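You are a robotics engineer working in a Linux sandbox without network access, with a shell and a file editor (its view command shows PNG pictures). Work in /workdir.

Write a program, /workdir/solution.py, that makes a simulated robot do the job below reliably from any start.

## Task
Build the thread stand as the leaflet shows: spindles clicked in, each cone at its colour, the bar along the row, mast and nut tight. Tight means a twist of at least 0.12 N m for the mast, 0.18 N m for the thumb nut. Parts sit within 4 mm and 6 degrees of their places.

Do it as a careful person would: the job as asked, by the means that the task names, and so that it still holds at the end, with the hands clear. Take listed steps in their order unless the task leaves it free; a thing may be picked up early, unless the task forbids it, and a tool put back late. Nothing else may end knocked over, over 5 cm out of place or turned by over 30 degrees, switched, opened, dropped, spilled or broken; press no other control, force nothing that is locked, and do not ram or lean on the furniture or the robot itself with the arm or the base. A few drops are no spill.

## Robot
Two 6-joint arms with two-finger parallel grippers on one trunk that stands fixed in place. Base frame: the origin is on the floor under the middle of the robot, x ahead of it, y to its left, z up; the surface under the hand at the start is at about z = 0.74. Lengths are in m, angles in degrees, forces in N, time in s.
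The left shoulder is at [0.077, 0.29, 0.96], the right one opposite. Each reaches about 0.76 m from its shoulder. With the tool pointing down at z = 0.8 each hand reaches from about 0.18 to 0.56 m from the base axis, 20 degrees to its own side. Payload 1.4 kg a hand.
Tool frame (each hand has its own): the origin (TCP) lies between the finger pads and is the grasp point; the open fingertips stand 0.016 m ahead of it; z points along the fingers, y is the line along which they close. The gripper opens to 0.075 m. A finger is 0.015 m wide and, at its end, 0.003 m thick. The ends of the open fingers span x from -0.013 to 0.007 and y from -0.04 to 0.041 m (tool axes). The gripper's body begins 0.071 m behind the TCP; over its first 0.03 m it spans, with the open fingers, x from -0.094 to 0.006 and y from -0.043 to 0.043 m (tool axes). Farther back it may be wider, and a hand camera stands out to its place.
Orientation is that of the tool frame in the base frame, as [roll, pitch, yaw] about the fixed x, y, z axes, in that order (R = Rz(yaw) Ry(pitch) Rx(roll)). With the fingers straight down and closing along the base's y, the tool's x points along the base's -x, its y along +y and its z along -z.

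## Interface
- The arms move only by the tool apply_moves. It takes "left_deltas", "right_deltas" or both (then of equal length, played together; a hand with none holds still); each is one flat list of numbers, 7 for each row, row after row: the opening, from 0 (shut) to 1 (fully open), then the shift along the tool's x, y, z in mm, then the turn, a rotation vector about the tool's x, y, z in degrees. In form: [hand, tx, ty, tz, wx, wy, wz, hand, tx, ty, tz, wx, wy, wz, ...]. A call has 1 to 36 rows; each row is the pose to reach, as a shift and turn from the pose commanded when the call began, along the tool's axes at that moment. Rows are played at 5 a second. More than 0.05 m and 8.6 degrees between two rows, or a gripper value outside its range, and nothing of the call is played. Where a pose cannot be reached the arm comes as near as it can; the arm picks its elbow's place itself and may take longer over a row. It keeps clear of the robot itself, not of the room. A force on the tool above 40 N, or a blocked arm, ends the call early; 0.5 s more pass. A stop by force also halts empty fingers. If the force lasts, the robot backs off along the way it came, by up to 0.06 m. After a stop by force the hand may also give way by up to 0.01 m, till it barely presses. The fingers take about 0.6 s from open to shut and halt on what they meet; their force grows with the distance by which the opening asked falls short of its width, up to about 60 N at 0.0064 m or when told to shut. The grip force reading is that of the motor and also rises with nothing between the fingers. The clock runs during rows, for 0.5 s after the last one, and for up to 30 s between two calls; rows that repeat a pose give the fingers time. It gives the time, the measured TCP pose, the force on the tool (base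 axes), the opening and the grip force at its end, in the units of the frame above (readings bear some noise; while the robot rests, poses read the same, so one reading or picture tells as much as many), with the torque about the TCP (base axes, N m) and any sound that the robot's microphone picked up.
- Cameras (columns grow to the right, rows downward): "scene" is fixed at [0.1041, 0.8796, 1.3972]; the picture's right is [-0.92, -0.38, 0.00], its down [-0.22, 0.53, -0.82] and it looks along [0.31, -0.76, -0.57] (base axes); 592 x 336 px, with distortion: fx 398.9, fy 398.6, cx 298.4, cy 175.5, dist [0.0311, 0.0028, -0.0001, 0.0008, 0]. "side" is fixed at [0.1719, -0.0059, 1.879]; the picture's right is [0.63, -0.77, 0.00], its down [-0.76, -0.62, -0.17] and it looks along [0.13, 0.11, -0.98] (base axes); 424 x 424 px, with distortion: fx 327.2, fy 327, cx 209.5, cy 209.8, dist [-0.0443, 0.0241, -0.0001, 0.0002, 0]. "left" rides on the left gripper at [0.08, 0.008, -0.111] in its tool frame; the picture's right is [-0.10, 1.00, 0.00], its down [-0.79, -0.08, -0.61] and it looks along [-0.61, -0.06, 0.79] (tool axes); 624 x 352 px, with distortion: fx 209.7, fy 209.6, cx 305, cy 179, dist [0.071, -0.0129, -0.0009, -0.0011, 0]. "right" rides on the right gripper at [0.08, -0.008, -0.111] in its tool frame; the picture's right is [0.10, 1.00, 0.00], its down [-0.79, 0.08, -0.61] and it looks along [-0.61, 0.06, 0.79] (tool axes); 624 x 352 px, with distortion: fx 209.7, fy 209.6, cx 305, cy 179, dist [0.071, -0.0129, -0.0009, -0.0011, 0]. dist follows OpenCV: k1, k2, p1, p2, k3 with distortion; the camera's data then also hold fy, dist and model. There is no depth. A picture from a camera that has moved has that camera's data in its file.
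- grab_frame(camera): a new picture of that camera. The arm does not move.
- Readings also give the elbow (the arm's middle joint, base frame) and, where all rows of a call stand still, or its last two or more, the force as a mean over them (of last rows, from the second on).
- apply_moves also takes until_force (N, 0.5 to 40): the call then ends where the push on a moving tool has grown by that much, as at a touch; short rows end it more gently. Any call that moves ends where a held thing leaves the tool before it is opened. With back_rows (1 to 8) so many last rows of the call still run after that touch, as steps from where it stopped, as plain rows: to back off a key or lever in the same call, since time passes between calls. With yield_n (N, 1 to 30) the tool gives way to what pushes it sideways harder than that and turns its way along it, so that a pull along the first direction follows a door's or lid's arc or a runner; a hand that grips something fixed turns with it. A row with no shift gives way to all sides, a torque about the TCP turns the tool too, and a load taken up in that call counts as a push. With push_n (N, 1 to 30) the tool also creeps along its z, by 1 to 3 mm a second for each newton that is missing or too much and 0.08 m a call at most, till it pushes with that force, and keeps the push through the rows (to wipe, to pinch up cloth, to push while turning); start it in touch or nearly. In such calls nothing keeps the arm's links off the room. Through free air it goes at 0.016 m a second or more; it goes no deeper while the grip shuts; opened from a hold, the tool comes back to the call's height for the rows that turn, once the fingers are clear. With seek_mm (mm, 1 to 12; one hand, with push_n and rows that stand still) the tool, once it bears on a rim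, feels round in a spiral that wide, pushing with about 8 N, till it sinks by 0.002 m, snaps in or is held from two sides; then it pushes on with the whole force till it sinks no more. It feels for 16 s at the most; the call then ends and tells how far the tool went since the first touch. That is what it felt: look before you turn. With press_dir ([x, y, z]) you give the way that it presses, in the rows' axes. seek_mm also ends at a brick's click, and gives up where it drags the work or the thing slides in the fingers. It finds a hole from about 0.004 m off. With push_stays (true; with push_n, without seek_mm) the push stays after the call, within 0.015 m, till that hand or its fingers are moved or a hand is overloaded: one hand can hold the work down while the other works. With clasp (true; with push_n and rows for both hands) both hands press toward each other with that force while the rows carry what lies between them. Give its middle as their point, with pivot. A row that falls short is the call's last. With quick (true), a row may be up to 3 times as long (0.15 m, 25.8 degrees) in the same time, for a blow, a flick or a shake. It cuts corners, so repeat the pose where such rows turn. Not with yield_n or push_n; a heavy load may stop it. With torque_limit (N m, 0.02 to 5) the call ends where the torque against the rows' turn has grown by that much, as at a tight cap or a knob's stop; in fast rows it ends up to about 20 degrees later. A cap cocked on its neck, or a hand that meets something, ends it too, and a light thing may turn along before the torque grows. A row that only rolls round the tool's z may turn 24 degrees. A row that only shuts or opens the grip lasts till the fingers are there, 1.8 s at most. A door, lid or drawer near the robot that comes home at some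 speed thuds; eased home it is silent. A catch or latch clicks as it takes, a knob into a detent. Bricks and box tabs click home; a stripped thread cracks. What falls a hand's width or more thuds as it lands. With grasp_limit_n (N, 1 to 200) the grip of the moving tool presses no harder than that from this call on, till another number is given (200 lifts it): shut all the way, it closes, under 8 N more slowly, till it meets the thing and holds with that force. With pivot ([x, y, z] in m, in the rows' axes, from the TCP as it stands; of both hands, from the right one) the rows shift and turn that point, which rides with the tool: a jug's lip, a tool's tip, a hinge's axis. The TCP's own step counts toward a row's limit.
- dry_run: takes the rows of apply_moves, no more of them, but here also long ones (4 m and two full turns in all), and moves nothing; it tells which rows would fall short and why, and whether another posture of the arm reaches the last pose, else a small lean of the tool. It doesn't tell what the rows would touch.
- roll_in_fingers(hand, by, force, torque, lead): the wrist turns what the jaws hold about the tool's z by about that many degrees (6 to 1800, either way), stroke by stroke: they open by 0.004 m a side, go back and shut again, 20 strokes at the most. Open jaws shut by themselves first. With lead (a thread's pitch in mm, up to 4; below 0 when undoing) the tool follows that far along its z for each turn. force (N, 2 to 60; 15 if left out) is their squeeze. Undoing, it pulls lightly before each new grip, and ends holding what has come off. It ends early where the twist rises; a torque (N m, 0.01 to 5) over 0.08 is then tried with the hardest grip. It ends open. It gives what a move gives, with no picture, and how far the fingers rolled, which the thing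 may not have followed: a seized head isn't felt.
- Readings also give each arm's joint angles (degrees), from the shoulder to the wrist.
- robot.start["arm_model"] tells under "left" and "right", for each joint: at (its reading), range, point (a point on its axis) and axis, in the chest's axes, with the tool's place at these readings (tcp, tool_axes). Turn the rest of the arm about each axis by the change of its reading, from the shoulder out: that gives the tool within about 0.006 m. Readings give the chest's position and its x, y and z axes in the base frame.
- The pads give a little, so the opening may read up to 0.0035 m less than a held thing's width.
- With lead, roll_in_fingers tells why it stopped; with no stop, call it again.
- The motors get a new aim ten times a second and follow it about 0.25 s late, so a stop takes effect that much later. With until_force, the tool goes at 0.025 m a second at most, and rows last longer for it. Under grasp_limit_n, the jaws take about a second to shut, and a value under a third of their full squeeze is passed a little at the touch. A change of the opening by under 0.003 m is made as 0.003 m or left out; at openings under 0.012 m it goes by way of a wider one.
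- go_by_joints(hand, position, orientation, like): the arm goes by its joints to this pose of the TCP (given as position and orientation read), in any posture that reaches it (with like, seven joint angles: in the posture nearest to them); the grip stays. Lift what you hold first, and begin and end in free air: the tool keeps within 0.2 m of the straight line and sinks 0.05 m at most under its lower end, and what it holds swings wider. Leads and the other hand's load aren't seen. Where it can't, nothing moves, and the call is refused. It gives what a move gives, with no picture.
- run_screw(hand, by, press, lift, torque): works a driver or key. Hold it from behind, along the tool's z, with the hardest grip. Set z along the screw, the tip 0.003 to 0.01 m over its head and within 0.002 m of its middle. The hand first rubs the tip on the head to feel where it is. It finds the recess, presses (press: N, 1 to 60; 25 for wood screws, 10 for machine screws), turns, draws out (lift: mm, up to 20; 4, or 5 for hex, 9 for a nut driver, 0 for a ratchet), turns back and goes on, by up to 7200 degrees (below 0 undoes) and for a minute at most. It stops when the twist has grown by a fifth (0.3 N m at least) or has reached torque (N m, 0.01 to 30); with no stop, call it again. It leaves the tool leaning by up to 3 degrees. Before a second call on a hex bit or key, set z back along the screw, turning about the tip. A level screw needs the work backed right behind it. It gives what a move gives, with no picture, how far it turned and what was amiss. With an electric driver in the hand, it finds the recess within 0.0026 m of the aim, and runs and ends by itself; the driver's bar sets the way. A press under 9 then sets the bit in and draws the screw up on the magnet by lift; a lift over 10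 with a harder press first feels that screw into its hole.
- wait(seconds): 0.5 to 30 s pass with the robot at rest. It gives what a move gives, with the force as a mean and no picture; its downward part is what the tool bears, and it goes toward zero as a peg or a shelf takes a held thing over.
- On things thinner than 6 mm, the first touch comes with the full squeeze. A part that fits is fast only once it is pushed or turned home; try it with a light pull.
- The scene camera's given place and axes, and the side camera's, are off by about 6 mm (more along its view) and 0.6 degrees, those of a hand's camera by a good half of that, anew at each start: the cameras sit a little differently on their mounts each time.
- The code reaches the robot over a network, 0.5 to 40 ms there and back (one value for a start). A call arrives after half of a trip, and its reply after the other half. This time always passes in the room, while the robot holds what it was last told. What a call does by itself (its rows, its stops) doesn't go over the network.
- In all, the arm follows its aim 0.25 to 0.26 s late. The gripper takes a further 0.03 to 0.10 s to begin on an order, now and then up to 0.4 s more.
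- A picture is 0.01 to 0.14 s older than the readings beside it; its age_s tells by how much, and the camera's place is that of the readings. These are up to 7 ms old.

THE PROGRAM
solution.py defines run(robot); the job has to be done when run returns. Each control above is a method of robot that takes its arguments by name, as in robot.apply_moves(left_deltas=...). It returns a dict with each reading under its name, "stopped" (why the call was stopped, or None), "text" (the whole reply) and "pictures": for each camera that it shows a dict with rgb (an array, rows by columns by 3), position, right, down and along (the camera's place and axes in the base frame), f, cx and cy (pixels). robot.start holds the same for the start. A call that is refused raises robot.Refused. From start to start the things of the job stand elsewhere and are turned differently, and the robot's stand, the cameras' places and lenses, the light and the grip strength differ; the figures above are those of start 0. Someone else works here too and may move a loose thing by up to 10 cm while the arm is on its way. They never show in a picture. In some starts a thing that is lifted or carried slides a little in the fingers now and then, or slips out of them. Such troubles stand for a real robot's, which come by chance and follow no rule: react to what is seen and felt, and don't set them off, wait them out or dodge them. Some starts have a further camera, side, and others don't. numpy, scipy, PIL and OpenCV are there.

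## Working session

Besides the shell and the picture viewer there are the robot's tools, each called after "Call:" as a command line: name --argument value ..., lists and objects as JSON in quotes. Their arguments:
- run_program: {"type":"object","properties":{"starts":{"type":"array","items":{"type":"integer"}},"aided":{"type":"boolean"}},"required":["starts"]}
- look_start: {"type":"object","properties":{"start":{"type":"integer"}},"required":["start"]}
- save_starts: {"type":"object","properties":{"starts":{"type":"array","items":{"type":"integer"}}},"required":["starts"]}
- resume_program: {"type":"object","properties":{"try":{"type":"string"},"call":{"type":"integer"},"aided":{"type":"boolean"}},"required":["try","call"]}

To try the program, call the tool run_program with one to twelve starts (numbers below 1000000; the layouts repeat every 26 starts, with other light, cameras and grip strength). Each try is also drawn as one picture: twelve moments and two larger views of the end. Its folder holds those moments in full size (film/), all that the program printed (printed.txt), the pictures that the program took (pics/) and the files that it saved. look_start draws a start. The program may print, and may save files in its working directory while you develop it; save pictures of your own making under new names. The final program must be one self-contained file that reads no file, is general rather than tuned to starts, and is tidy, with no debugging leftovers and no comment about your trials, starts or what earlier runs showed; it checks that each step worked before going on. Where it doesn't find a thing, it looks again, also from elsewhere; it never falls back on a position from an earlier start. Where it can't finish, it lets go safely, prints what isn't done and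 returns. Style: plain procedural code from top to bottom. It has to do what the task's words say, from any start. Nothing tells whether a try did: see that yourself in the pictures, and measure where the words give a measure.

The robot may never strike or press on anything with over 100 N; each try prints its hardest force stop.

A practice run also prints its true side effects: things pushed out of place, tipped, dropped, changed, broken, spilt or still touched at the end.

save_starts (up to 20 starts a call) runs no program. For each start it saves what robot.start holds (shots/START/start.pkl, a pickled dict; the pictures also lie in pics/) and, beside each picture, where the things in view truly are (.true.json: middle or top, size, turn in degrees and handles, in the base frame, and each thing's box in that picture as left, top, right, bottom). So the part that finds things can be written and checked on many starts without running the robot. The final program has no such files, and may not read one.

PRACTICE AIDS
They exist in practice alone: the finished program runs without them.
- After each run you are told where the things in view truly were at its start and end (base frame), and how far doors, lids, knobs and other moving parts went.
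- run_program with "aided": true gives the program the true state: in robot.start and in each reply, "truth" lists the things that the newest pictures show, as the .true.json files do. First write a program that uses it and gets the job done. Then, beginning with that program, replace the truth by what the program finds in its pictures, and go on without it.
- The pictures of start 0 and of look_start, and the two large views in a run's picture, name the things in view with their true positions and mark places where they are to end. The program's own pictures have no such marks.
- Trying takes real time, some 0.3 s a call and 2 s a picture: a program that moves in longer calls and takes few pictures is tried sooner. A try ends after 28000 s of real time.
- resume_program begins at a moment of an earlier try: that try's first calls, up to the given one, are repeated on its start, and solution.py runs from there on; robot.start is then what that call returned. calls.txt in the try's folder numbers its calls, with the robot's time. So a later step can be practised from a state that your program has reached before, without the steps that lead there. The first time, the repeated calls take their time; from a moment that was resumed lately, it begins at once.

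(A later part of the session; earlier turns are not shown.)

Call:
run_program --starts '[13,14,15,16,17,18,19,20,21,22,23,24]'

```text
start 13: the program ran to its end; ended at 1485 s after 584 calls; force stops 0; side effects: ts spindle0 is still touched; picture: runs/052_start13/film.png
truly, at the start (base frame, m): thread stand base middle [0.411, -0.032, 0.755], turned -92.0 degrees; cone dish middle [0.284, -0.28, 0.747], turned 86.0 degrees; cone adapter middle [0.523, 0.295, 0.761], turned -4.0 degrees; yellow thread cone middle [0.469, 0.204, 0.796], turned 100.0 degrees; cone dish middle [0.381, -0.39, 0.747], turned -171.0 degrees; cone adapter middle [0.601, 0.267, 0.761], turned 58.0 degrees; orange thread cone middle [0.34, 0.229, 0.796], turned 167.0 degrees; cone dish middle [0.289, -0.369, 0.747], turned 84.0 degrees; cone adapter middle [0.237, 0.189, 0.761], turned -99.0 degrees; teal thread cone middle [0.47, 0.4, 0.796], turned -72.0 degrees; cone dish middle [0.622, -0.45, 0.747], turned -17.0 degrees; cone adapter middle [0.603, 0.085, 0.761], turned 154.0 degrees; purple thread cone middle [0.323, 0.335, 0.796], turned -73.0 degrees; thread guide bar middle [0.304, -0.019, 0.758], turned -98.0 degrees; spindle middle [0.552, 0.001, 0.799], turned -75.0 degrees; spindle middle [0.563, -0.042, 0.799], turned -75.0 degrees
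truly, at the end (base frame, m): thread stand base middle [0.411, -0.032, 0.755], turned -92.0 degrees; cone dish middle [0.284, -0.28, 0.747], turned 86.0 degrees; cone adapter middle [0.523, 0.295, 0.761], turned -4.0 degrees; yellow thread cone middle [0.469, 0.204, 0.796], turned 100.0 degrees; cone dish middle [0.381, -0.39, 0.747], turned -171.0 degrees; cone adapter middle [0.601, 0.267, 0.761], turned 58.0 degrees; orange thread cone middle [0.34, 0.229, 0.796], turned 167.0 degrees; cone dish middle [0.289, -0.369, 0.747], turned 84.0 degrees; cone adapter middle [0.237, 0.189, 0.761], turned -99.0 degrees; teal thread cone middle [0.47, 0.4, 0.796], turned -72.0 degrees; cone dish middle [0.622, -0.45, 0.747], turned -17.0 degrees; cone adapter middle [0.603, 0.085, 0.761], turned 154.0 degrees; purple thread cone middle [0.323, 0.335, 0.796], turned -73.0 degrees; thread guide bar middle [0.304, -0.019, 0.758], turned -98.0 degrees; spindle middle [0.443, 0.097, 0.831], turned -57.0 degrees; spindle middle [0.563, -0.042, 0.799], turned -76.0 degrees

start 14: the program ran to its end; ended at 1552 s after 526 calls; force stops 0; side effects: none; picture: runs/052_start14/film.png
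truly, at the start (base frame, m): thread stand base middle [0.453, -0.076, 0.755], turned -95.0 degrees; cone dish middle [0.317, -0.218, 0.747], turned 113.0 degrees; cone adapter middle [0.669, 0.312, 0.761], turned -58.0 degrees; yellow thread cone middle [0.514, 0.221, 0.796], turned -49.0 degrees; cone dish middle [0.286, -0.328, 0.747], turned 81.0 degrees; cone adapter middle [0.599, 0.058, 0.761], turned -174.0 degrees; orange thread cone middle [0.363, 0.216, 0.796], turned -107.0 degrees; cone dish middle [0.36, -0.417, 0.747], turned 87.0 degrees; cone adapter middle [0.567, 0.353, 0.761], turned 68.0 degrees; teal thread cone middle [0.444, 0.363, 0.796], turned 91.0 degrees; cone dish middle [0.464, -0.362, 0.747], turned 85.0 degrees; cone adapter middle [0.609, 0.295, 0.761], turned -167.0 degrees; purple thread cone middle [0.34, 0.376, 0.796], turned 32.0 degrees; thread guide bar middle [0.328, 0.0, 0.758], turned -99.0 degrees; spindle middle [0.629, -0.048, 0.799], turned -105.0 degrees; spindle middle [0.617, -0.091, 0.799], turned -105.0 degrees
truly, at the end (base frame, m): thread stand base middle [0.453, -0.076, 0.755], turned -95.0 degrees; cone dish middle [0.317, -0.218, 0.747], turned 113.0 degrees; cone adapter middle [0.669, 0.312, 0.761], turned -58.0 degrees; yellow thread cone middle [0.514, 0.221, 0.796], turned -49.0 degrees; cone dish middle [0.286, -0.328, 0.747], turned 81.0 degrees; cone adapter middle [0.599, 0.058, 0.761], turned -174.0 degrees; orange thread cone middle [0.363, 0.216, 0.796], turned -107.0 degrees; cone dish middle [0.36, -0.417, 0.747], turned 87.0 degrees; cone adapter middle [0.567, 0.353, 0.761], turned 68.0 degrees; teal thread cone middle [0.444, 0.363, 0.796], turned 91.0 degrees; cone dish middle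 [0.464, -0.362, 0.747], turned 85.0 degrees; cone adapter middle [0.609, 0.295, 0.761], turned -167.0 degrees; purple thread cone middle [0.34, 0.376, 0.796], turned 32.0 degrees; thread guide bar middle [0.328, 0.0, 0.758], turned -99.0 degrees; spindle middle [0.629, -0.048, 0.799], turned -105.0 degrees; spindle middle [0.617, -0.091, 0.799], turned -105.0 degrees

start 15: the program ran to its end; ended at 2343 s after 818 calls; force stops 0; side effects: none; picture: runs/052_start15/film.png
truly, at the start (base frame, m): thread stand base middle [0.343, 0.098, 0.755], turned -89.0 degrees; cone dish middle [0.483, -0.376, 0.747], turned 5.0 degrees; cone adapter middle [0.354, 0.527, 0.761], turned 157.0 degrees; yellow thread cone middle [0.372, 0.332, 0.796], turned -90.0 degrees; cone dish middle [0.218, -0.311, 0.747], turned 76.0 degrees; cone adapter middle [0.424, 0.469, 0.761], turned 43.0 degrees; orange thread cone middle [0.307, 0.417, 0.796], turned -166.0 degrees; cone dish middle [0.299, -0.185, 0.747], turned -62.0 degrees; cone adapter middle [0.507, 0.245, 0.761], turned 173.0 degrees; teal thread cone middle [0.455, 0.31, 0.796], turned 90.0 degrees; cone dish middle [0.495, -0.234, 0.747], turned -110.0 degrees; cone adapter middle [0.491, 0.183, 0.761], turned -140.0 degrees; purple thread cone middle [0.248, 0.522, 0.796], turned -135.0 degrees; thread guide bar middle [0.208, 0.024, 0.758], turned -86.0 degrees; spindle middle [0.456, 0.113, 0.799], turned -87.0 degrees; spindle middle [0.459, 0.068, 0.799], turned -87.0 degrees
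truly, at the end (base frame, m): thread stand base middle [0.343, 0.098, 0.755], turned -89.0 degrees; cone dish middle [0.349, 0.042, 0.781], turned 73.0 degrees; cone adapter middle [0.286, 0.582, 0.761], turned 158.0 degrees; yellow thread cone middle [0.372, 0.332, 0.796], turned -90.0 degrees; cone dish middle [0.218, -0.311, 0.747], turned 76.0 degrees; cone adapter middle [0.348, 0.042, 0.809], turned 9.0 degrees; orange thread cone middle [0.307, 0.417, 0.796], turned -166.0 degrees; cone dish middle [0.299, -0.185, 0.747], turned -62.0 degrees; cone adapter middle [0.507, 0.245, 0.761], turned 173.0 degrees; teal thread cone middle [0.348, 0.043, 0.833], turned 35.0 degrees; cone dish middle [0.495, -0.234, 0.747], turned -110.0 degrees; cone adapter middle [0.491, 0.183, 0.761], turned -140.0 degrees; purple thread cone middle [0.248, 0.522, 0.796], turned -135.0 degrees; thread guide bar middle [0.208, 0.024, 0.758], turned -86.0 degrees; spindle middle [0.349, 0.042, 0.806], turned 97.0 degrees; spindle middle [0.459, 0.068, 0.799], turned -87.0 degrees

start 16: the program ran to its end; ended at 2473 s after 882 calls; force stops 0; side effects: none; picture: runs/052_start16/film.png
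truly, at the start (base frame, m): thread stand base middle [0.366, 0.024, 0.755], turned -94.0 degrees; cone dish middle [0.231, -0.241, 0.747], turned -123.0 degrees; cone adapter middle [0.476, 0.069, 0.761], turned -27.0 degrees; yellow thread cone middle [0.39, 0.324, 0.796], turned -67.0 degrees; cone dish middle [0.283, -0.471, 0.747], turned 70.0 degrees; cone adapter middle [0.503, 0.213, 0.761], turned 155.0 degrees; orange thread cone middle [0.273, 0.336, 0.796], turned 82.0 degrees; cone dish middle [0.389, -0.458, 0.747], turned -174.0 degrees; cone adapter middle [0.546, 0.021, 0.761], turned -47.0 degrees; teal thread cone middle [0.395, 0.473, 0.796], turned 113.0 degrees; cone dish middle [0.386, -0.221, 0.747], turned 68.0 degrees; cone adapter middle [0.439, -0.311, 0.761], turned -128.0 degrees; purple thread cone middle [0.244, 0.515, 0.796], turned 21.0 degrees; thread guide bar middle [0.248, 0.086, 0.758], turned -91.0 degrees; spindle middle [0.483, -0.055, 0.799], turned -90.0 degrees; spindle middle [0.483, -0.1, 0.799], turned -90.0 degrees
truly, at the end (base frame, m): thread stand base middle [0.365, 0.024, 0.755], turned -95.0 degrees; cone dish middle [0.231, -0.241, 0.747], turned -123.0 degrees; cone adapter middle [0.476, 0.069, 0.761], turned -27.0 degrees; yellow thread cone middle [0.39, 0.324, 0.796], turned -67.0 degrees; cone dish middle [0.283, -0.471, 0.747], turned 70.0 degrees; cone adapter middle [0.366, -0.033, 0.809], turned 113.0 degrees; orange thread cone middle [0.273, 0.336, 0.796], turned 82.0 degrees; cone dish middle [0.366, -0.032, 0.781], turned -69.0 degrees; cone adapter middle [0.546, 0.021, 0.761], turned -47.0 degrees; teal thread cone middle [0.365, -0.033, 0.833], turned 92.0 degrees; cone dish middle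 [0.386, -0.221, 0.747], turned 68.0 degrees; cone adapter middle [0.439, -0.311, 0.761], turned -128.0 degrees; purple thread cone middle [0.244, 0.515, 0.796], turned 21.0 degrees; thread guide bar middle [0.248, 0.086, 0.758], turned -90.0 degrees; spindle middle [0.366, -0.032, 0.806], turned -149.0 degrees; spindle middle [0.483, -0.1, 0.799], turned -90.0 degrees

start 17: the program ran to its end; ended at 2523 s after 1185 calls; force stops 0; side effects: ts cone3 is still touched; picture: runs/052_start17/film.png
truly, at the start (base frame, m): thread stand base middle [0.434, 0.022, 0.755], turned -86.0 degrees; cone dish middle [0.315, -0.271, 0.747], turned 116.0 degrees; cone adapter middle [0.603, 0.09, 0.761], turned 36.0 degrees; yellow thread cone middle [0.526, 0.287, 0.796], turned -15.0 degrees; cone dish middle [0.306, -0.436, 0.747], turned -79.0 degrees; cone adapter middle [0.545, 0.183, 0.761], turned 108.0 degrees; orange thread cone middle [0.339, 0.275, 0.796], turned 122.0 degrees; cone dish middle [0.424, -0.284, 0.747], turned 169.0 degrees; cone adapter middle [0.625, 0.272, 0.761], turned -158.0 degrees; teal thread cone middle [0.495, 0.417, 0.796], turned -128.0 degrees; cone dish middle [0.424, -0.431, 0.747], turned -172.0 degrees; cone adapter middle [0.624, 0.009, 0.761], turned -79.0 degrees; purple thread cone middle [0.405, 0.39, 0.796], turned 90.0 degrees; thread guide bar middle [0.318, 0.059, 0.758], turned -100.0 degrees; spindle middle [0.544, -0.111, 0.799], turned -86.0 degrees; spindle middle [0.547, -0.156, 0.799], turned -86.0 degrees
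truly, at the end (base frame, m): thread stand base middle [0.434, 0.022, 0.755], turned -86.0 degrees; cone dish middle [0.315, -0.271, 0.747], turned 116.0 degrees; cone adapter middle [0.603, 0.09, 0.761], turned 36.0 degrees; yellow thread cone middle [0.526, 0.287, 0.796], turned -15.0 degrees; cone dish middle [0.306, -0.436, 0.747], turned -79.0 degrees; cone adapter middle [0.448, -0.117, 0.809], turned 68.0 degrees; orange thread cone middle [0.339, 0.275, 0.796], turned 122.0 degrees; cone dish middle [0.448, -0.117, 0.781], turned 174.0 degrees; cone adapter middle [0.625, 0.272, 0.761], turned -158.0 degrees; teal thread cone middle [0.495, 0.417, 0.796], turned -128.0 degrees; cone dish middle [0.424, -0.431, 0.747], turned -172.0 degrees; cone adapter middle [0.624, 0.009, 0.761], turned -79.0 degrees; purple thread cone middle [0.441, -0.111, 0.869], turned 18.0 degrees; thread guide bar middle [0.318, 0.059, 0.758], turned -100.0 degrees; spindle middle [0.544, -0.112, 0.799], turned -86.0 degrees; spindle middle [0.547, -0.157, 0.799], turned -86.0 degrees

start 18: the program ran to its end; ended at 1504 s after 509 calls; force stops 0; side effects: none; picture: runs/052_start18/film.png
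truly, at the start (base frame, m): thread stand base middle [0.473, 0.057, 0.755], turned -91.0 degrees; cone dish middle [0.328, -0.22, 0.747], turned 107.0 degrees; cone adapter middle [0.54, 0.427, 0.761], turned 171.0 degrees; yellow thread cone middle [0.432, 0.319, 0.796], turned -14.0 degrees; cone dish middle [0.327, -0.409, 0.747], turned -100.0 degrees; cone adapter middle [0.602, 0.305, 0.761], turned -132.0 degrees; orange thread cone middle [0.335, 0.265, 0.796], turned -28.0 degrees; cone dish middle [0.437, -0.192, 0.747], turned -103.0 degrees; cone adapter middle [0.597, 0.239, 0.761], turned -129.0 degrees; teal thread cone middle [0.408, 0.507, 0.796], turned 54.0 degrees; cone dish middle [0.474, -0.303, 0.747], turned 99.0 degrees; cone adapter middle [0.592, 0.074, 0.761], turned -9.0 degrees; purple thread cone middle [0.344, 0.366, 0.796], turned 98.0 degrees; thread guide bar middle [0.344, 0.038, 0.758], turned -81.0 degrees; spindle middle [0.586, -0.007, 0.799], turned -84.0 degrees; spindle middle [0.591, -0.052, 0.799], turned -84.0 degrees
truly, at the end (base frame, m): thread stand base middle [0.473, 0.057, 0.755], turned -91.0 degrees; cone dish middle [0.328, -0.22, 0.747], turned 107.0 degrees; cone adapter middle [0.54, 0.427, 0.761], turned 171.0 degrees; yellow thread cone middle [0.432, 0.319, 0.796], turned -14.0 degrees; cone dish middle [0.327, -0.409, 0.747], turned -100.0 degrees; cone adapter middle [0.602, 0.305, 0.761], turned -132.0 degrees; orange thread cone middle [0.335, 0.265, 0.796], turned -28.0 degrees; cone dish middle [0.437, -0.192, 0.747], turned -103.0 degrees; cone adapter middle [0.597, 0.239, 0.761], turned -129.0 degrees; teal thread cone middle [0.408, 0.507, 0.796], turned 54.0 degrees; cone dish middle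 [0.474, -0.303, 0.747], turned 99.0 degrees; cone adapter middle [0.592, 0.074, 0.761], turned -9.0 degrees; purple thread cone middle [0.344, 0.366, 0.796], turned 98.0 degrees; thread guide bar middle [0.344, 0.038, 0.758], turned -81.0 degrees; spindle middle [0.532, -0.008, 0.746], turned 174.0 degrees; spindle middle [0.59, -0.052, 0.799], turned -84.0 degrees

start 19: the program ran to its end; ended at 2738 s after 977 calls; force stops 0; side effects: none; picture: runs/052_start19/film.png
truly, at the start (base frame, m): thread stand base middle [0.325, 0.146, 0.755], turned -90.0 degrees; cone dish middle [0.209, -0.323, 0.747], turned -9.0 degrees; cone adapter middle [0.531, 0.173, 0.761], turned -139.0 degrees; yellow thread cone middle [0.365, 0.396, 0.796], turned -71.0 degrees; cone dish middle [0.359, -0.243, 0.747], turned 96.0 degrees; cone adapter middle [0.487, 0.442, 0.761], turned 127.0 degrees; orange thread cone middle [0.217, 0.468, 0.796], turned 78.0 degrees; cone dish middle [0.512, -0.217, 0.747], turned -102.0 degrees; cone adapter middle [0.478, 0.312, 0.761], turned -145.0 degrees; teal thread cone middle [0.364, 0.548, 0.796], turned -168.0 degrees; cone dish middle [0.434, -0.048, 0.747], turned -99.0 degrees; cone adapter middle [0.468, 0.153, 0.761], turned -8.0 degrees; purple thread cone middle [0.263, 0.587, 0.796], turned 119.0 degrees; thread guide bar middle [0.211, 0.084, 0.758], turned -82.0 degrees; spindle middle [0.531, 0.047, 0.799], turned -93.0 degrees; spindle middle [0.529, 0.002, 0.799], turned -93.0 degrees
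truly, at the end (base frame, m): thread stand base middle [0.325, 0.146, 0.755], turned -90.0 degrees; cone dish middle [0.209, -0.323, 0.747], turned -9.0 degrees; cone adapter middle [0.531, 0.173, 0.761], turned -139.0 degrees; yellow thread cone middle [0.364, 0.397, 0.796], turned -75.0 degrees; cone dish middle [0.359, -0.243, 0.747], turned 96.0 degrees; cone adapter middle [0.487, 0.442, 0.761], turned 127.0 degrees; orange thread cone middle [0.33, 0.199, 0.833], turned 179.0 degrees; cone dish middle [0.512, -0.217, 0.747], turned -102.0 degrees; cone adapter middle [0.33, 0.201, 0.809], turned -125.0 degrees; teal thread cone middle [0.364, 0.548, 0.796], turned -168.0 degrees; cone dish middle [0.33, 0.202, 0.781], turned -61.0 degrees; cone adapter middle [0.47, 0.151, 0.761], turned -9.0 degrees; purple thread cone middle [0.263, 0.587, 0.796], turned 119.0 degrees; thread guide bar middle [0.211, 0.084, 0.758], turned -82.0 degrees; spindle middle [0.33, 0.202, 0.806], turned 71.0 degrees; spindle middle [0.528, 0.003, 0.799], turned -91.0 degrees

start 20: the program ran to its end; ended at 2107 s after 830 calls; force stops 0; side effects: none; picture: runs/052_start20/film.png
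truly, at the start (base frame, m): thread stand base middle [0.413, 0.074, 0.755], turned -92.0 degrees; cone dish middle [0.345, -0.208, 0.747], turned -15.0 degrees; cone adapter middle [0.478, 0.361, 0.761], turned -12.0 degrees; yellow thread cone middle [0.528, 0.236, 0.796], turned -33.0 degrees; cone dish middle [0.347, -0.359, 0.747], turned -172.0 degrees; cone adapter middle [0.64, 0.315, 0.761], turned -164.0 degrees; orange thread cone middle [0.317, 0.314, 0.796], turned 127.0 degrees; cone dish middle [0.447, -0.254, 0.747], turned 80.0 degrees; cone adapter middle [0.549, 0.35, 0.761], turned 29.0 degrees; teal thread cone middle [0.33, 0.432, 0.796], turned 103.0 degrees; cone dish middle [0.7, -0.258, 0.747], turned 33.0 degrees; cone adapter middle [0.557, 0.114, 0.761], turned 34.0 degrees; purple thread cone middle [0.421, 0.441, 0.796], turned -180.0 degrees; thread guide bar middle [0.269, 0.082, 0.758], turned -78.0 degrees; spindle middle [0.571, 0.012, 0.799], turned -87.0 degrees; spindle middle [0.574, -0.033, 0.799], turned -87.0 degrees
truly, at the end (base frame, m): thread stand base middle [0.413, 0.074, 0.755], turned -92.0 degrees; cone dish middle [0.345, -0.208, 0.747], turned -15.0 degrees; cone adapter middle [0.478, 0.361, 0.761], turned -12.0 degrees; yellow thread cone middle [0.528, 0.236, 0.796], turned -33.0 degrees; cone dish middle [0.347, -0.359, 0.747], turned -172.0 degrees; cone adapter middle [0.64, 0.315, 0.761], turned -164.0 degrees; orange thread cone middle [0.317, 0.314, 0.796], turned 127.0 degrees; cone dish middle [0.413, -0.066, 0.781], turned 149.0 degrees; cone adapter middle [0.413, -0.066, 0.809], turned -30.0 degrees; teal thread cone middle [0.33, 0.432, 0.796], turned 103.0 degrees; cone dish middle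 [0.7, -0.258, 0.747], turned 33.0 degrees; cone adapter middle [0.562, 0.114, 0.761], turned 33.0 degrees; purple thread cone middle [0.411, -0.065, 0.833], turned 119.0 degrees; thread guide bar middle [0.339, 0.105, 0.744], turned -89.0 degrees; spindle middle [0.571, 0.012, 0.799], turned -87.0 degrees; spindle middle [0.574, -0.033, 0.799], turned -87.0 degrees

start 21: the program ran to its end; ended at 2250 s after 787 calls; force stops 0; side effects: none; picture: runs/052_start21/film.png
truly, at the start (base frame, m): thread stand base middle [0.401, 0.153, 0.755], turned -96.0 degrees; cone dish middle [0.453, -0.231, 0.747], turned -113.0 degrees; cone adapter middle [0.526, 0.163, 0.761], turned 34.0 degrees; yellow thread cone middle [0.45, 0.411, 0.796], turned -92.0 degrees; cone dish middle [0.252, -0.14, 0.747], turned -110.0 degrees; cone adapter middle [0.566, 0.259, 0.761], turned 0.0 degrees; orange thread cone middle [0.265, 0.342, 0.796], turned -152.0 degrees; cone dish middle [0.385, -0.12, 0.747], turned -49.0 degrees; cone adapter middle [0.602, 0.47, 0.761], turned -71.0 degrees; teal thread cone middle [0.346, 0.553, 0.796], turned -87.0 degrees; cone dish middle [0.683, -0.184, 0.747], turned 150.0 degrees; cone adapter middle [0.551, 0.379, 0.761], turned 173.0 degrees; purple thread cone middle [0.264, 0.454, 0.796], turned 92.0 degrees; thread guide bar middle [0.268, 0.093, 0.758], turned -89.0 degrees; spindle middle [0.547, 0.086, 0.799], turned -87.0 degrees; spindle middle [0.55, 0.041, 0.799], turned -87.0 degrees
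truly, at the end (base frame, m): thread stand base middle [0.401, 0.153, 0.755], turned -96.0 degrees; cone dish middle [0.453, -0.231, 0.747], turned -113.0 degrees; cone adapter middle [0.526, 0.164, 0.761], turned 34.0 degrees; yellow thread cone middle [0.45, 0.411, 0.796], turned -92.0 degrees; cone dish middle [0.252, -0.14, 0.747], turned -110.0 degrees; cone adapter middle [0.566, 0.259, 0.761], turned 0.0 degrees; orange thread cone middle [0.265, 0.342, 0.796], turned -152.0 degrees; cone dish middle [0.385, -0.12, 0.747], turned -49.0 degrees; cone adapter middle [0.602, 0.47, 0.761], turned -71.0 degrees; teal thread cone middle [0.346, 0.553, 0.796], turned -87.0 degrees; cone dish middle [0.683, -0.184, 0.747], turned 150.0 degrees; cone adapter middle [0.551, 0.379, 0.761], turned 173.0 degrees; purple thread cone middle [0.264, 0.454, 0.796], turned 92.0 degrees; thread guide bar middle [0.312, 0.12, 0.749], turned -88.0 degrees; spindle middle [0.525, 0.156, 0.786], turned 7.0 degrees; spindle middle [0.55, 0.042, 0.799], turned -87.0 degrees

start 22: the program ran to its end; ended at 1608 s after 553 calls; force stops 0; side effects: none; picture: runs/052_start22/film.png
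truly, at the start (base frame, m): thread stand base middle [0.426, 0.037, 0.755], turned -90.0 degrees; cone dish middle [0.609, -0.341, 0.747], turned 101.0 degrees; cone adapter middle [0.475, 0.314, 0.761], turned 139.0 degrees; yellow thread cone middle [0.374, 0.287, 0.796], turned -76.0 degrees; cone dish middle [0.386, -0.328, 0.747], turned 94.0 degrees; cone adapter middle [0.613, 0.008, 0.761], turned -49.0 degrees; orange thread cone middle [0.277, 0.297, 0.796], turned 166.0 degrees; cone dish middle [0.362, -0.222, 0.747], turned -71.0 degrees; cone adapter middle [0.629, -0.218, 0.761], turned -142.0 degrees; teal thread cone middle [0.455, 0.429, 0.796], turned -9.0 degrees; cone dish middle [0.299, -0.415, 0.747], turned -177.0 degrees; cone adapter middle [0.577, 0.122, 0.761], turned -47.0 degrees; purple thread cone middle [0.354, 0.497, 0.796], turned -131.0 degrees; thread guide bar middle [0.308, 0.009, 0.758], turned -89.0 degrees; spindle middle [0.537, -0.036, 0.799], turned -91.0 degrees; spindle middle [0.536, -0.081, 0.799], turned -91.0 degrees
truly, at the end (base frame, m): thread stand base middle [0.426, 0.037, 0.755], turned -90.0 degrees; cone dish middle [0.609, -0.341, 0.747], turned 101.0 degrees; cone adapter middle [0.475, 0.314, 0.761], turned 139.0 degrees; yellow thread cone middle [0.374, 0.287, 0.796], turned -76.0 degrees; cone dish middle [0.386, -0.328, 0.747], turned 94.0 degrees; cone adapter middle [0.613, 0.008, 0.761], turned -49.0 degrees; orange thread cone middle [0.277, 0.297, 0.796], turned 166.0 degrees; cone dish middle [0.362, -0.222, 0.747], turned -71.0 degrees; cone adapter middle [0.639, -0.224, 0.761], turned -146.0 degrees; teal thread cone middle [0.455, 0.429, 0.796], turned -9.0 degrees; cone dish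 middle [0.299, -0.415, 0.747], turned -177.0 degrees; cone adapter middle [0.577, 0.122, 0.761], turned -47.0 degrees; purple thread cone middle [0.354, 0.497, 0.796], turned -131.0 degrees; thread guide bar middle [0.308, 0.009, 0.758], turned -89.0 degrees; spindle middle [0.537, -0.036, 0.799], turned -91.0 degrees; spindle middle [0.535, -0.081, 0.799], turned -91.0 degrees

start 23: the program ran to its end; ended at 3812 s after 1490 calls; force stops 0; side effects: none; picture: runs/052_start23/film.png
truly, at the start (base frame, m): thread stand base middle [0.426, 0.07, 0.755], turned -93.0 degrees; cone dish middle [0.313, -0.238, 0.747], turned 70.0 degrees; cone adapter middle [0.442, 0.524, 0.761], turned -147.0 degrees; yellow thread cone middle [0.367, 0.311, 0.796], turned 158.0 degrees; cone dish middle [0.275, -0.376, 0.747], turned 79.0 degrees; cone adapter middle [0.638, 0.316, 0.761], turned 139.0 degrees; orange thread cone middle [0.263, 0.253, 0.796], turned 41.0 degrees; cone dish middle [0.414, -0.164, 0.747], turned -95.0 degrees; cone adapter middle [0.606, 0.219, 0.761], turned 12.0 degrees; teal thread cone middle [0.383, 0.44, 0.796], turned -54.0 degrees; cone dish middle [0.426, -0.298, 0.747], turned -63.0 degrees; cone adapter middle [0.458, 0.322, 0.761], turned 51.0 degrees; purple thread cone middle [0.264, 0.423, 0.796], turned -45.0 degrees; thread guide bar middle [0.29, -0.002, 0.758], turned -106.0 degrees; spindle middle [0.572, 0.038, 0.799], turned -99.0 degrees; spindle middle [0.565, -0.006, 0.799], turned -99.0 degrees
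truly, at the end (base frame, m): thread stand base middle [0.426, 0.07, 0.755], turned -93.0 degrees; cone dish middle [0.313, -0.238, 0.747], turned 70.0 degrees; cone adapter middle [0.442, 0.524, 0.761], turned -147.0 degrees; yellow thread cone middle [0.367, 0.311, 0.796], turned 158.0 degrees; cone dish middle [0.275, -0.376, 0.747], turned 79.0 degrees; cone adapter middle [0.638, 0.316, 0.761], turned 139.0 degrees; orange thread cone middle [0.432, 0.126, 0.833], turned -42.0 degrees; cone dish middle [0.434, 0.125, 0.781], turned -106.0 degrees; cone adapter middle [0.433, 0.126, 0.809], turned -99.0 degrees; teal thread cone middle [0.383, 0.44, 0.796], turned -54.0 degrees; cone dish middle [0.426, -0.298, 0.747], turned -63.0 degrees; cone adapter middle [0.458, 0.322, 0.761], turned 51.0 degrees; purple thread cone middle [0.264, 0.423, 0.796], turned -45.0 degrees; thread guide bar middle [0.43, 0.07, 0.974], turned -93.0 degrees; spindle middle [0.434, 0.126, 0.806], turned 94.0 degrees; spindle middle [0.566, -0.006, 0.799], turned -99.0 degrees

start 24: the program ran to its end; ended at 1387 s after 646 calls; force stops 0; side effects: ts mast is still touched; picture: runs/052_start24/film.png
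truly, at the start (base frame, m): thread stand base middle [0.388, 0.004, 0.755], turned -96.0 degrees; cone dish middle [0.412, -0.244, 0.747], turned 178.0 degrees; cone adapter middle [0.544, 0.042, 0.761], turned -1.0 degrees; yellow thread cone middle [0.531, 0.26, 0.796], turned -55.0 degrees; cone dish middle [0.345, -0.447, 0.747], turned -11.0 degrees; cone adapter middle [0.522, 0.178, 0.761], turned -23.0 degrees; orange thread cone middle [0.288, 0.294, 0.796], turned 118.0 degrees; cone dish middle [0.622, -0.365, 0.747], turned 46.0 degrees; cone adapter middle [0.608, -0.019, 0.761], turned 172.0 degrees; teal thread cone middle [0.475, 0.416, 0.796], turned 2.0 degrees; cone dish middle [0.472, -0.43, 0.747], turned 71.0 degrees; cone adapter middle [0.616, 0.039, 0.761], turned -76.0 degrees; purple thread cone middle [0.285, 0.42, 0.796], turned 112.0 degrees; thread guide bar middle [0.264, 0.053, 0.758], turned -90.0 degrees; spindle middle [0.505, -0.067, 0.799], turned -90.0 degrees; spindle middle [0.505, -0.112, 0.799], turned -90.0 degrees
truly, at the end (base frame, m): thread stand base middle [0.388, 0.004, 0.755], turned -96.0 degrees; cone dish middle [0.412, -0.244, 0.747], turned 178.0 degrees; cone adapter middle [0.544, 0.042, 0.761], turned -1.0 degrees; yellow thread cone middle [0.531, 0.26, 0.796], turned -55.0 degrees; cone dish middle [0.345, -0.447, 0.747], turned -11.0 degrees; cone adapter middle [0.522, 0.178, 0.761], turned -23.0 degrees; orange thread cone middle [0.35, 0.276, 0.796], turned 118.0 degrees; cone dish middle [0.622, -0.365, 0.747], turned 46.0 degrees; cone adapter middle [0.608, -0.019, 0.761], turned 172.0 degrees; teal thread cone middle [0.475, 0.416, 0.796], turned 2.0 degrees; cone dish middle [0.472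, -0.43, 0.747], turned 71.0 degrees; cone adapter middle [0.616, 0.039, 0.761], turned -76.0 degrees; purple thread cone middle [0.285, 0.42, 0.796], turned 112.0 degrees; thread guide bar middle [0.264, 0.054, 0.758], turned -89.0 degrees; spindle middle [0.505, -0.067, 0.799], turned -90.0 degrees; spindle middle [0.505, -0.112, 0.799], turned -90.0 degrees
```

```bash
cd /workdir; ls; ls runs | tail -30; wc -l src/*.py
```

```text
an1.py
an2.py
an3.py
basefit.py
brief.sh
build.py
cal2.py
calfit.py
cam.py
carve.py
col1.py
crop.py
e1.py
e10.py
e11.py
e12.py
e13.py
e14.py
e15.py
e2.py
e3.py
e4.py
e5.py
e6.py
e7.py
e8.py
e9.py
e_1.py
e_2.py
e_3.py
e_4.py
e_5.py
e_tmp.py
fake.py
fall.py
fing.pkl
fing.py
hull0.npy
hull1.npy
kin.py
lay.py
lg.sh
lib0.py
lib1.py
lint.py
m_drop.py
m_fall.py
m_tmp.py
meas.py
mk.py
models.pkl
mon.sh
mont.py
off.py
old
p1.py
p2.py
p3.py
p4.py
p5.py
pics
plan.py
play.py
plot.py
rp.py
runs
shots
show.py
solution.py
src
start0
stiff.py
t1.py
t10.py
t11.py
t2.py
t3.py
t4.py
t5.py
t5a.txt
t6.py
t7.py
t8.py
t9.py
t_s.py
t_survey.py
u1.py
u10.py
u11.py
u12.py
u13.py
u14.py
u15.py
u16.py
u17.py
u18.py
u19.py
u2.py
u20.py
u21.py
u22.py
u23.py
u3.py
u4.py
u5.py
u6.py
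u7.py
u8.py
u9.py
v
w1.py
w10.py
w11.py
w12.py
w13.py
w14.py
w15.py
w16.py
w17.py
w18.py
w19.py
w2.py
w20.py
w21.py
w22.py
w2_043_start16.pkl
w2_043_start19.pkl
w2a.txt
w2b.txt
w3.py
w4.py
w5.py
w6.py
w7.py
w8.py
w9.py
049_start5
049_start6
049_start7
049_start8
049_start9
050_start0
050_start1
050_start10
050_start12
050_start2
050_start3
050_start4
050_start5
050_start6
050_start7
050_start8
050_start9
051_start0
052_start13
052_start14
052_start15
052_start16
052_start17
052_start18
052_start19
052_start20
052_start21
052_start22
052_start23
052_start24
    32 src/a_head.py
   142 src/b_kin.py
   138 src/c_motion.py
   300 src/d_room.py
   264 src/e_sight.py
   201 src/f_find.py
   296 src/g_survey.py
   353 src/h_plan.py
   604 src/i_steps.py
   138 src/j_run.py
    55 src/x_dev.py
  2523 total
```

```bash
cd /workdir; cat m_fall.py; cat src/x_dev.py; cat src/j_run.py; cat lg.sh
```

```text
START = int(os.getcwd().rpartition('start')[2])
RNG = np.random.default_rng(START + 1000 * SALT)
SEAT = int(RNG.integers(4))
DROP = {k: RNG.uniform() < 0.2 for k in KINDS}
DEV.patience = 3
_move_through, _open_seats, _slide, _run = move_through, open_seats, slide, run
ARMED, DECOYS = [], []
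_plan_next = plan_next


def plan_next(kind):
    global is_placed
    old = is_placed
    is_placed = lambda t: old(t) or any(t.kind == k and np.linalg.norm(place_of(t) - p) < 0.012 for k, p in DECOYS)
    try: return _plan_next(kind)
    finally: is_placed = old


def open_seats(kind):
    return [s for s in _open_seats(kind) if s[0] in (0, SEATS[SEAT, 0])]


def undone():
    return [kind for kind in ORDER if open_seats(kind) or not all(t.home for t in things_of(kind) if is_placed(t))]


class Wrapped:
    def __init__(s, r): s.r = r
    def __getattr__(s, n): return getattr(s.r, n)
    def apply_moves(s, **k):
        if not ARMED: return s.r.apply_moves(**k)
        arm = ARMED.pop(); key = arm.name + '_deltas'
        rows = np.array(k[key]).reshape(-1, 7); n = len(rows)
        at = int(RNG.integers(min(4, n - 1), max(n - 5, 5)))
        rows[at:, 0] = min(1, (arm.width + 0.009) / 0.075)
        rows = rows[:at + 3]; rows = np.vstack([rows, rows[-1], rows[-1]])
        reply = s.r.apply_moves(**{key: rows.ravel().tolist()})
        note(reply)
        say('DROP', arm.load.kind, 'row', at, n, place_of(arm.load) * 1000)
        arm.aim = arm.q.copy(); resync(arm)
        load, arm.load = arm.load, None
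        arm.opening = min(0.075, arm.width + 0.003)
        try: rise(arm, 0.03)
        finally: arm.load = load
        arm.width = 0.0; arm.opening = 0
        DECOYS.extend((t.kind, place_of(t)) for t in things_of(load.kind) if t is not load and not is_placed(t) and t.kind != 'cone')
        note_loss(load)
        raise Setback('dev drop')


def move_through(arm, postures):
    part = arm.load
    if part and part.kind in DROP and part.tries == 1 and not getattr(part, 'spot', None):
        DROP.pop(part.kind); ARMED.append(arm)
    return _move_through(arm, postures)


def slide(arm, *a, **k):
    part = arm.load
    if part and DROP.get(part.kind) and part.tries == 0 and not part.spot and not part.grip.tilt:
        DROP.pop(part.kind); ARMED.append(arm)
    return _slide(arm, *a, **k)


def main(robot):
    global ORDER, set_up
    robot = Wrapped(robot)
    _run(robot)
    if undone():
        failed = undone()[0]; say('FAILED', failed)
        tall = ('mast', 'bar', 'nut')
        ORDER = [k for k in ORDER if (k in tall) != (failed in tall)]
        set_up = lambda r: None; world.setbacks = 0
        if undone():
            recover(Setback('go on')); _run(robot)
            if undone(): say('FAILED', undone()[0])


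import pickle, time, traceback, io, builtins, weakref, os
np.set_printoptions(precision=2, suppress=True, linewidth=220)
PICS = {}
DEV = SimpleNamespace(on=True, echo=False, patience=5, pics=0, resume=None)


class Snap(pickle.Pickler):
    def persistent_id(self, obj):
        e = PICS.get(id(obj))
        if e and e[1]() is obj: return e[0]
        if obj is world.robot: return 'robot'


def dev_snapshot(tag, *what):
    if DEV.on:
        f = io.BytesIO(); Snap(f).dump((world, what))
        with open('log.pkl', 'ab') as o: pickle.dump((tag, getattr(world, 'calls', 0), f.getvalue()), o)


def dev_resume(robot):
    pass


def flush():
    say('cpu', time.process_time())


def dev_reply(r):
    world.calls = getattr(world, 'calls', 0) + 1
    t = ' | '.join(l for l in r['text'].split('\n') if not l.startswith(('left_', 'right_', 'chest', 'clock')) and 'joints allow' not in l)
    if DEV.on:
        with open('moves.pkl', 'ab') as o: pickle.dump((world.calls, [(a.aim, a.q, a.wrench, a.width, a.lag.copy()) for a in world.arms]), o)
    if r['stopped'] or 'reach' in t or 'heard' in t:
        say('!!', t[:200])


def dev_look(view, reply):
    world.calls = view.call = getattr(world, 'calls', 0) + 1
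    view.truth = reply.get('truth')
    PICS[id(view.rgb)] = (DEV.pics, weakref.ref(view.rgb)); DEV.pics += 1
    if view.truth and DEV.on:
        with open('truth.pkl', 'ab') as o: pickle.dump((world.calls, view.truth), o)


def say(*a):
    line = '%4d %6.1f ' % (getattr(world, 'calls', 0), getattr(world, 'clock', 0)) + ' '.join(str(x) for x in a)
    if DEV.on:
        with open('log.txt', 'a') as o: o.write(line + '\n')
    if DEV.echo: builtins.print(line)


def print(*a):
    say('PRINT', *a)


# ---------------------------------------------------------------- the job

ORDER = ['mast', 'spindle', 'dish', 'adapter', 'cone', 'bar', 'nut']
PATIENCE = 9
MOST_STEPS = 90


def held_part():
    return world.arms[0].load or world.arms[1].load


def unfinished():
    """The parts that are on their seats, but not known to be home."""
    return [thing for thing in world.things if is_placed(thing) and not thing.home]


def note_loss(part):
    """A part has left the fingers; over its seat, it may have fallen onto it."""
    over_seat = np.hypot(*(place_of(part) - on_base(part.seat, 0))[:2]) < 0.015
    world.lost = SimpleNamespace(kind=part.kind, arm=part.parent, place=place_of(part))
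    part.parent.load, part.pivot, part.entered, part.fast = None, np.zeros(3), False, part.kind not in RODS + THREADED
    put(part, on_base(part.seat, PARTS[part.kind].seat), frame(world.base)[1], world.base)
    if not over_seat:
        forget(part)


def back_off(arm):
    """Frees a hand after a setback and lifts it clear; a part that is still in the fingers stays there."""
    part = arm.load
    if part and not has_hold(arm):
        note_loss(part)
    if arm.load and arm.load.entered:
        return
    if not arm.load and arm.opening == 0:
        set_fingers(arm, min(WIDEST, max(arm.width, arm.due) + 16 * MM))
    if other_arm(arm).load and np.linalg.norm(place_of(arm) - middle_of(other_arm(arm).load)) < 0.14:
        draw_back(arm)
    for _ in range(7):
        if clearance(arm, arm.q[None], arm.width, arm.load, mind_other=False)[0] < 0.016:
            rise(arm, 0.02)


def recover(setback):
    """Frees the hands and, unless the held part is just to be tried again, finds out how things stand now."""
    for arm in world.arms:
        back_off(arm)
    part = held_part()
    if world.calibrated and not (part and (part.entered or isinstance(setback, Miss))):
        views, earlier = look_round(1), [thing for thing in world.things if thing.parent is None]
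        take_stock(views)
        for part in unfinished():
            check_seated(world.arms[0], part)
            if not any(thing is part for thing in world.things):
                take_stock(views)
        seek_fallen(views, earlier)


def advance(kind):
    """Does the next thing that the parts of a kind need."""
    dev_snapshot('advance', kind)  # DEV
    part = held_part()
    if not part and unfinished():
        part = unfinished()[0]
        return tighten(part) if part.kind in THREADED else seat_again(part)
    if not part:
        bar = things_of('bar') if kind == 'cone' and len(open_seats(kind)) == 4 else []
        relay = plan_bar_ahead(bar[0]) if bar else None
        part, grip, seat, spot = (bar[0], relay[0], MIDDLE, relay[1]) if relay else plan_next(kind)
        part.seat, part.spot = seat, spot
        take(part, grip)
    part.tries += 1
    if part.spot or (part.tries > (4 if part.kind in RODS or part.grip.tilt else 2) and not part.entered):
        set_down(part, part.spot or part.origin)
    elif part.grip.tilt and not part.entered and (part.tries > 2 or not suits_seat(part.kind, part.grip)
                                                  or np.isinf(placing(part.parent, part.kind, hold_of(part), part.seat)[0])):
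        pass_on(part)
    else:
        assemble(part, part.seat)


def undone():
    return [kind for kind in ORDER if open_seats(kind) or not all(thing.home for thing in things_of(kind))]


def stand_clear():
    """Lets go of what is still held, where it is safe, and takes both hands away."""
    part = held_part()
    if part and part.entered:
        withdraw(part, part.seat)
    elif part:
        set_down(part, part.origin)
    for arm in world.arms:
        park(arm)


def set_up(robot):
    world.robot, world.heard, world.random = robot, [], np.random.default_rng(0)
    world.arms = make_arm('left'), make_arm('right')
    world.trunk, world.ledge, world.base = make_thing('trunk', [0, 0, TABLE]), make_thing('ledge', [0, 0, TABLE]), None
    world.things, world.calibrated, world.setbacks, world.lost = [], False, 0, None
    for arm in world.arms:
        mount_camera(arm)


def run(robot):
    set_up(robot)
    dev_resume(robot)  # DEV
    setback = None
    for _ in range(MOST_STEPS):
        if not undone() or world.setbacks >= PATIENCE:
            break
        finished = sum(thing.home for thing in world.things)
        try:
            if setback:
                recover(setback)
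            setback = None
            if not world.calibrated:
                first_survey(min(world.setbacks, 1))
            if undone():
                advance(undone()[0])
        except (Setback, robot.Refused) as trouble:
            print(f'setback: {trouble}')
            setback, world.setbacks = trouble, world.setbacks + 1
            if world.setbacks > DEV.patience: return  # DEV
        if sum(thing.home for thing in world.things) > finished:
            world.setbacks = int(bool(setback))
    for _ in range(3):
        try:
            for arm in world.arms * bool(setback):
                back_off(arm)
            stand_clear()
            break
        except (Setback, robot.Refused) as trouble:
            print(f'clearing the hands: {trouble}')
            setback = trouble
    print('not done: ' + ', '.join(undone()) if undone() else 'the thread stand is built')
#!/bin/bash
# lg.sh run from to [keep]
if [ -z "$4" ]; then grep -v "score\|in rack\|calibrated\|borne" runs/$1/log.txt; else cat runs/$1/log.txt; fi | awk -v a=$2 -v b=$3 '$1>=a && $1<=b' | sed 's/  */ /g; s/\[ /[/g' | cut -c1-170
```

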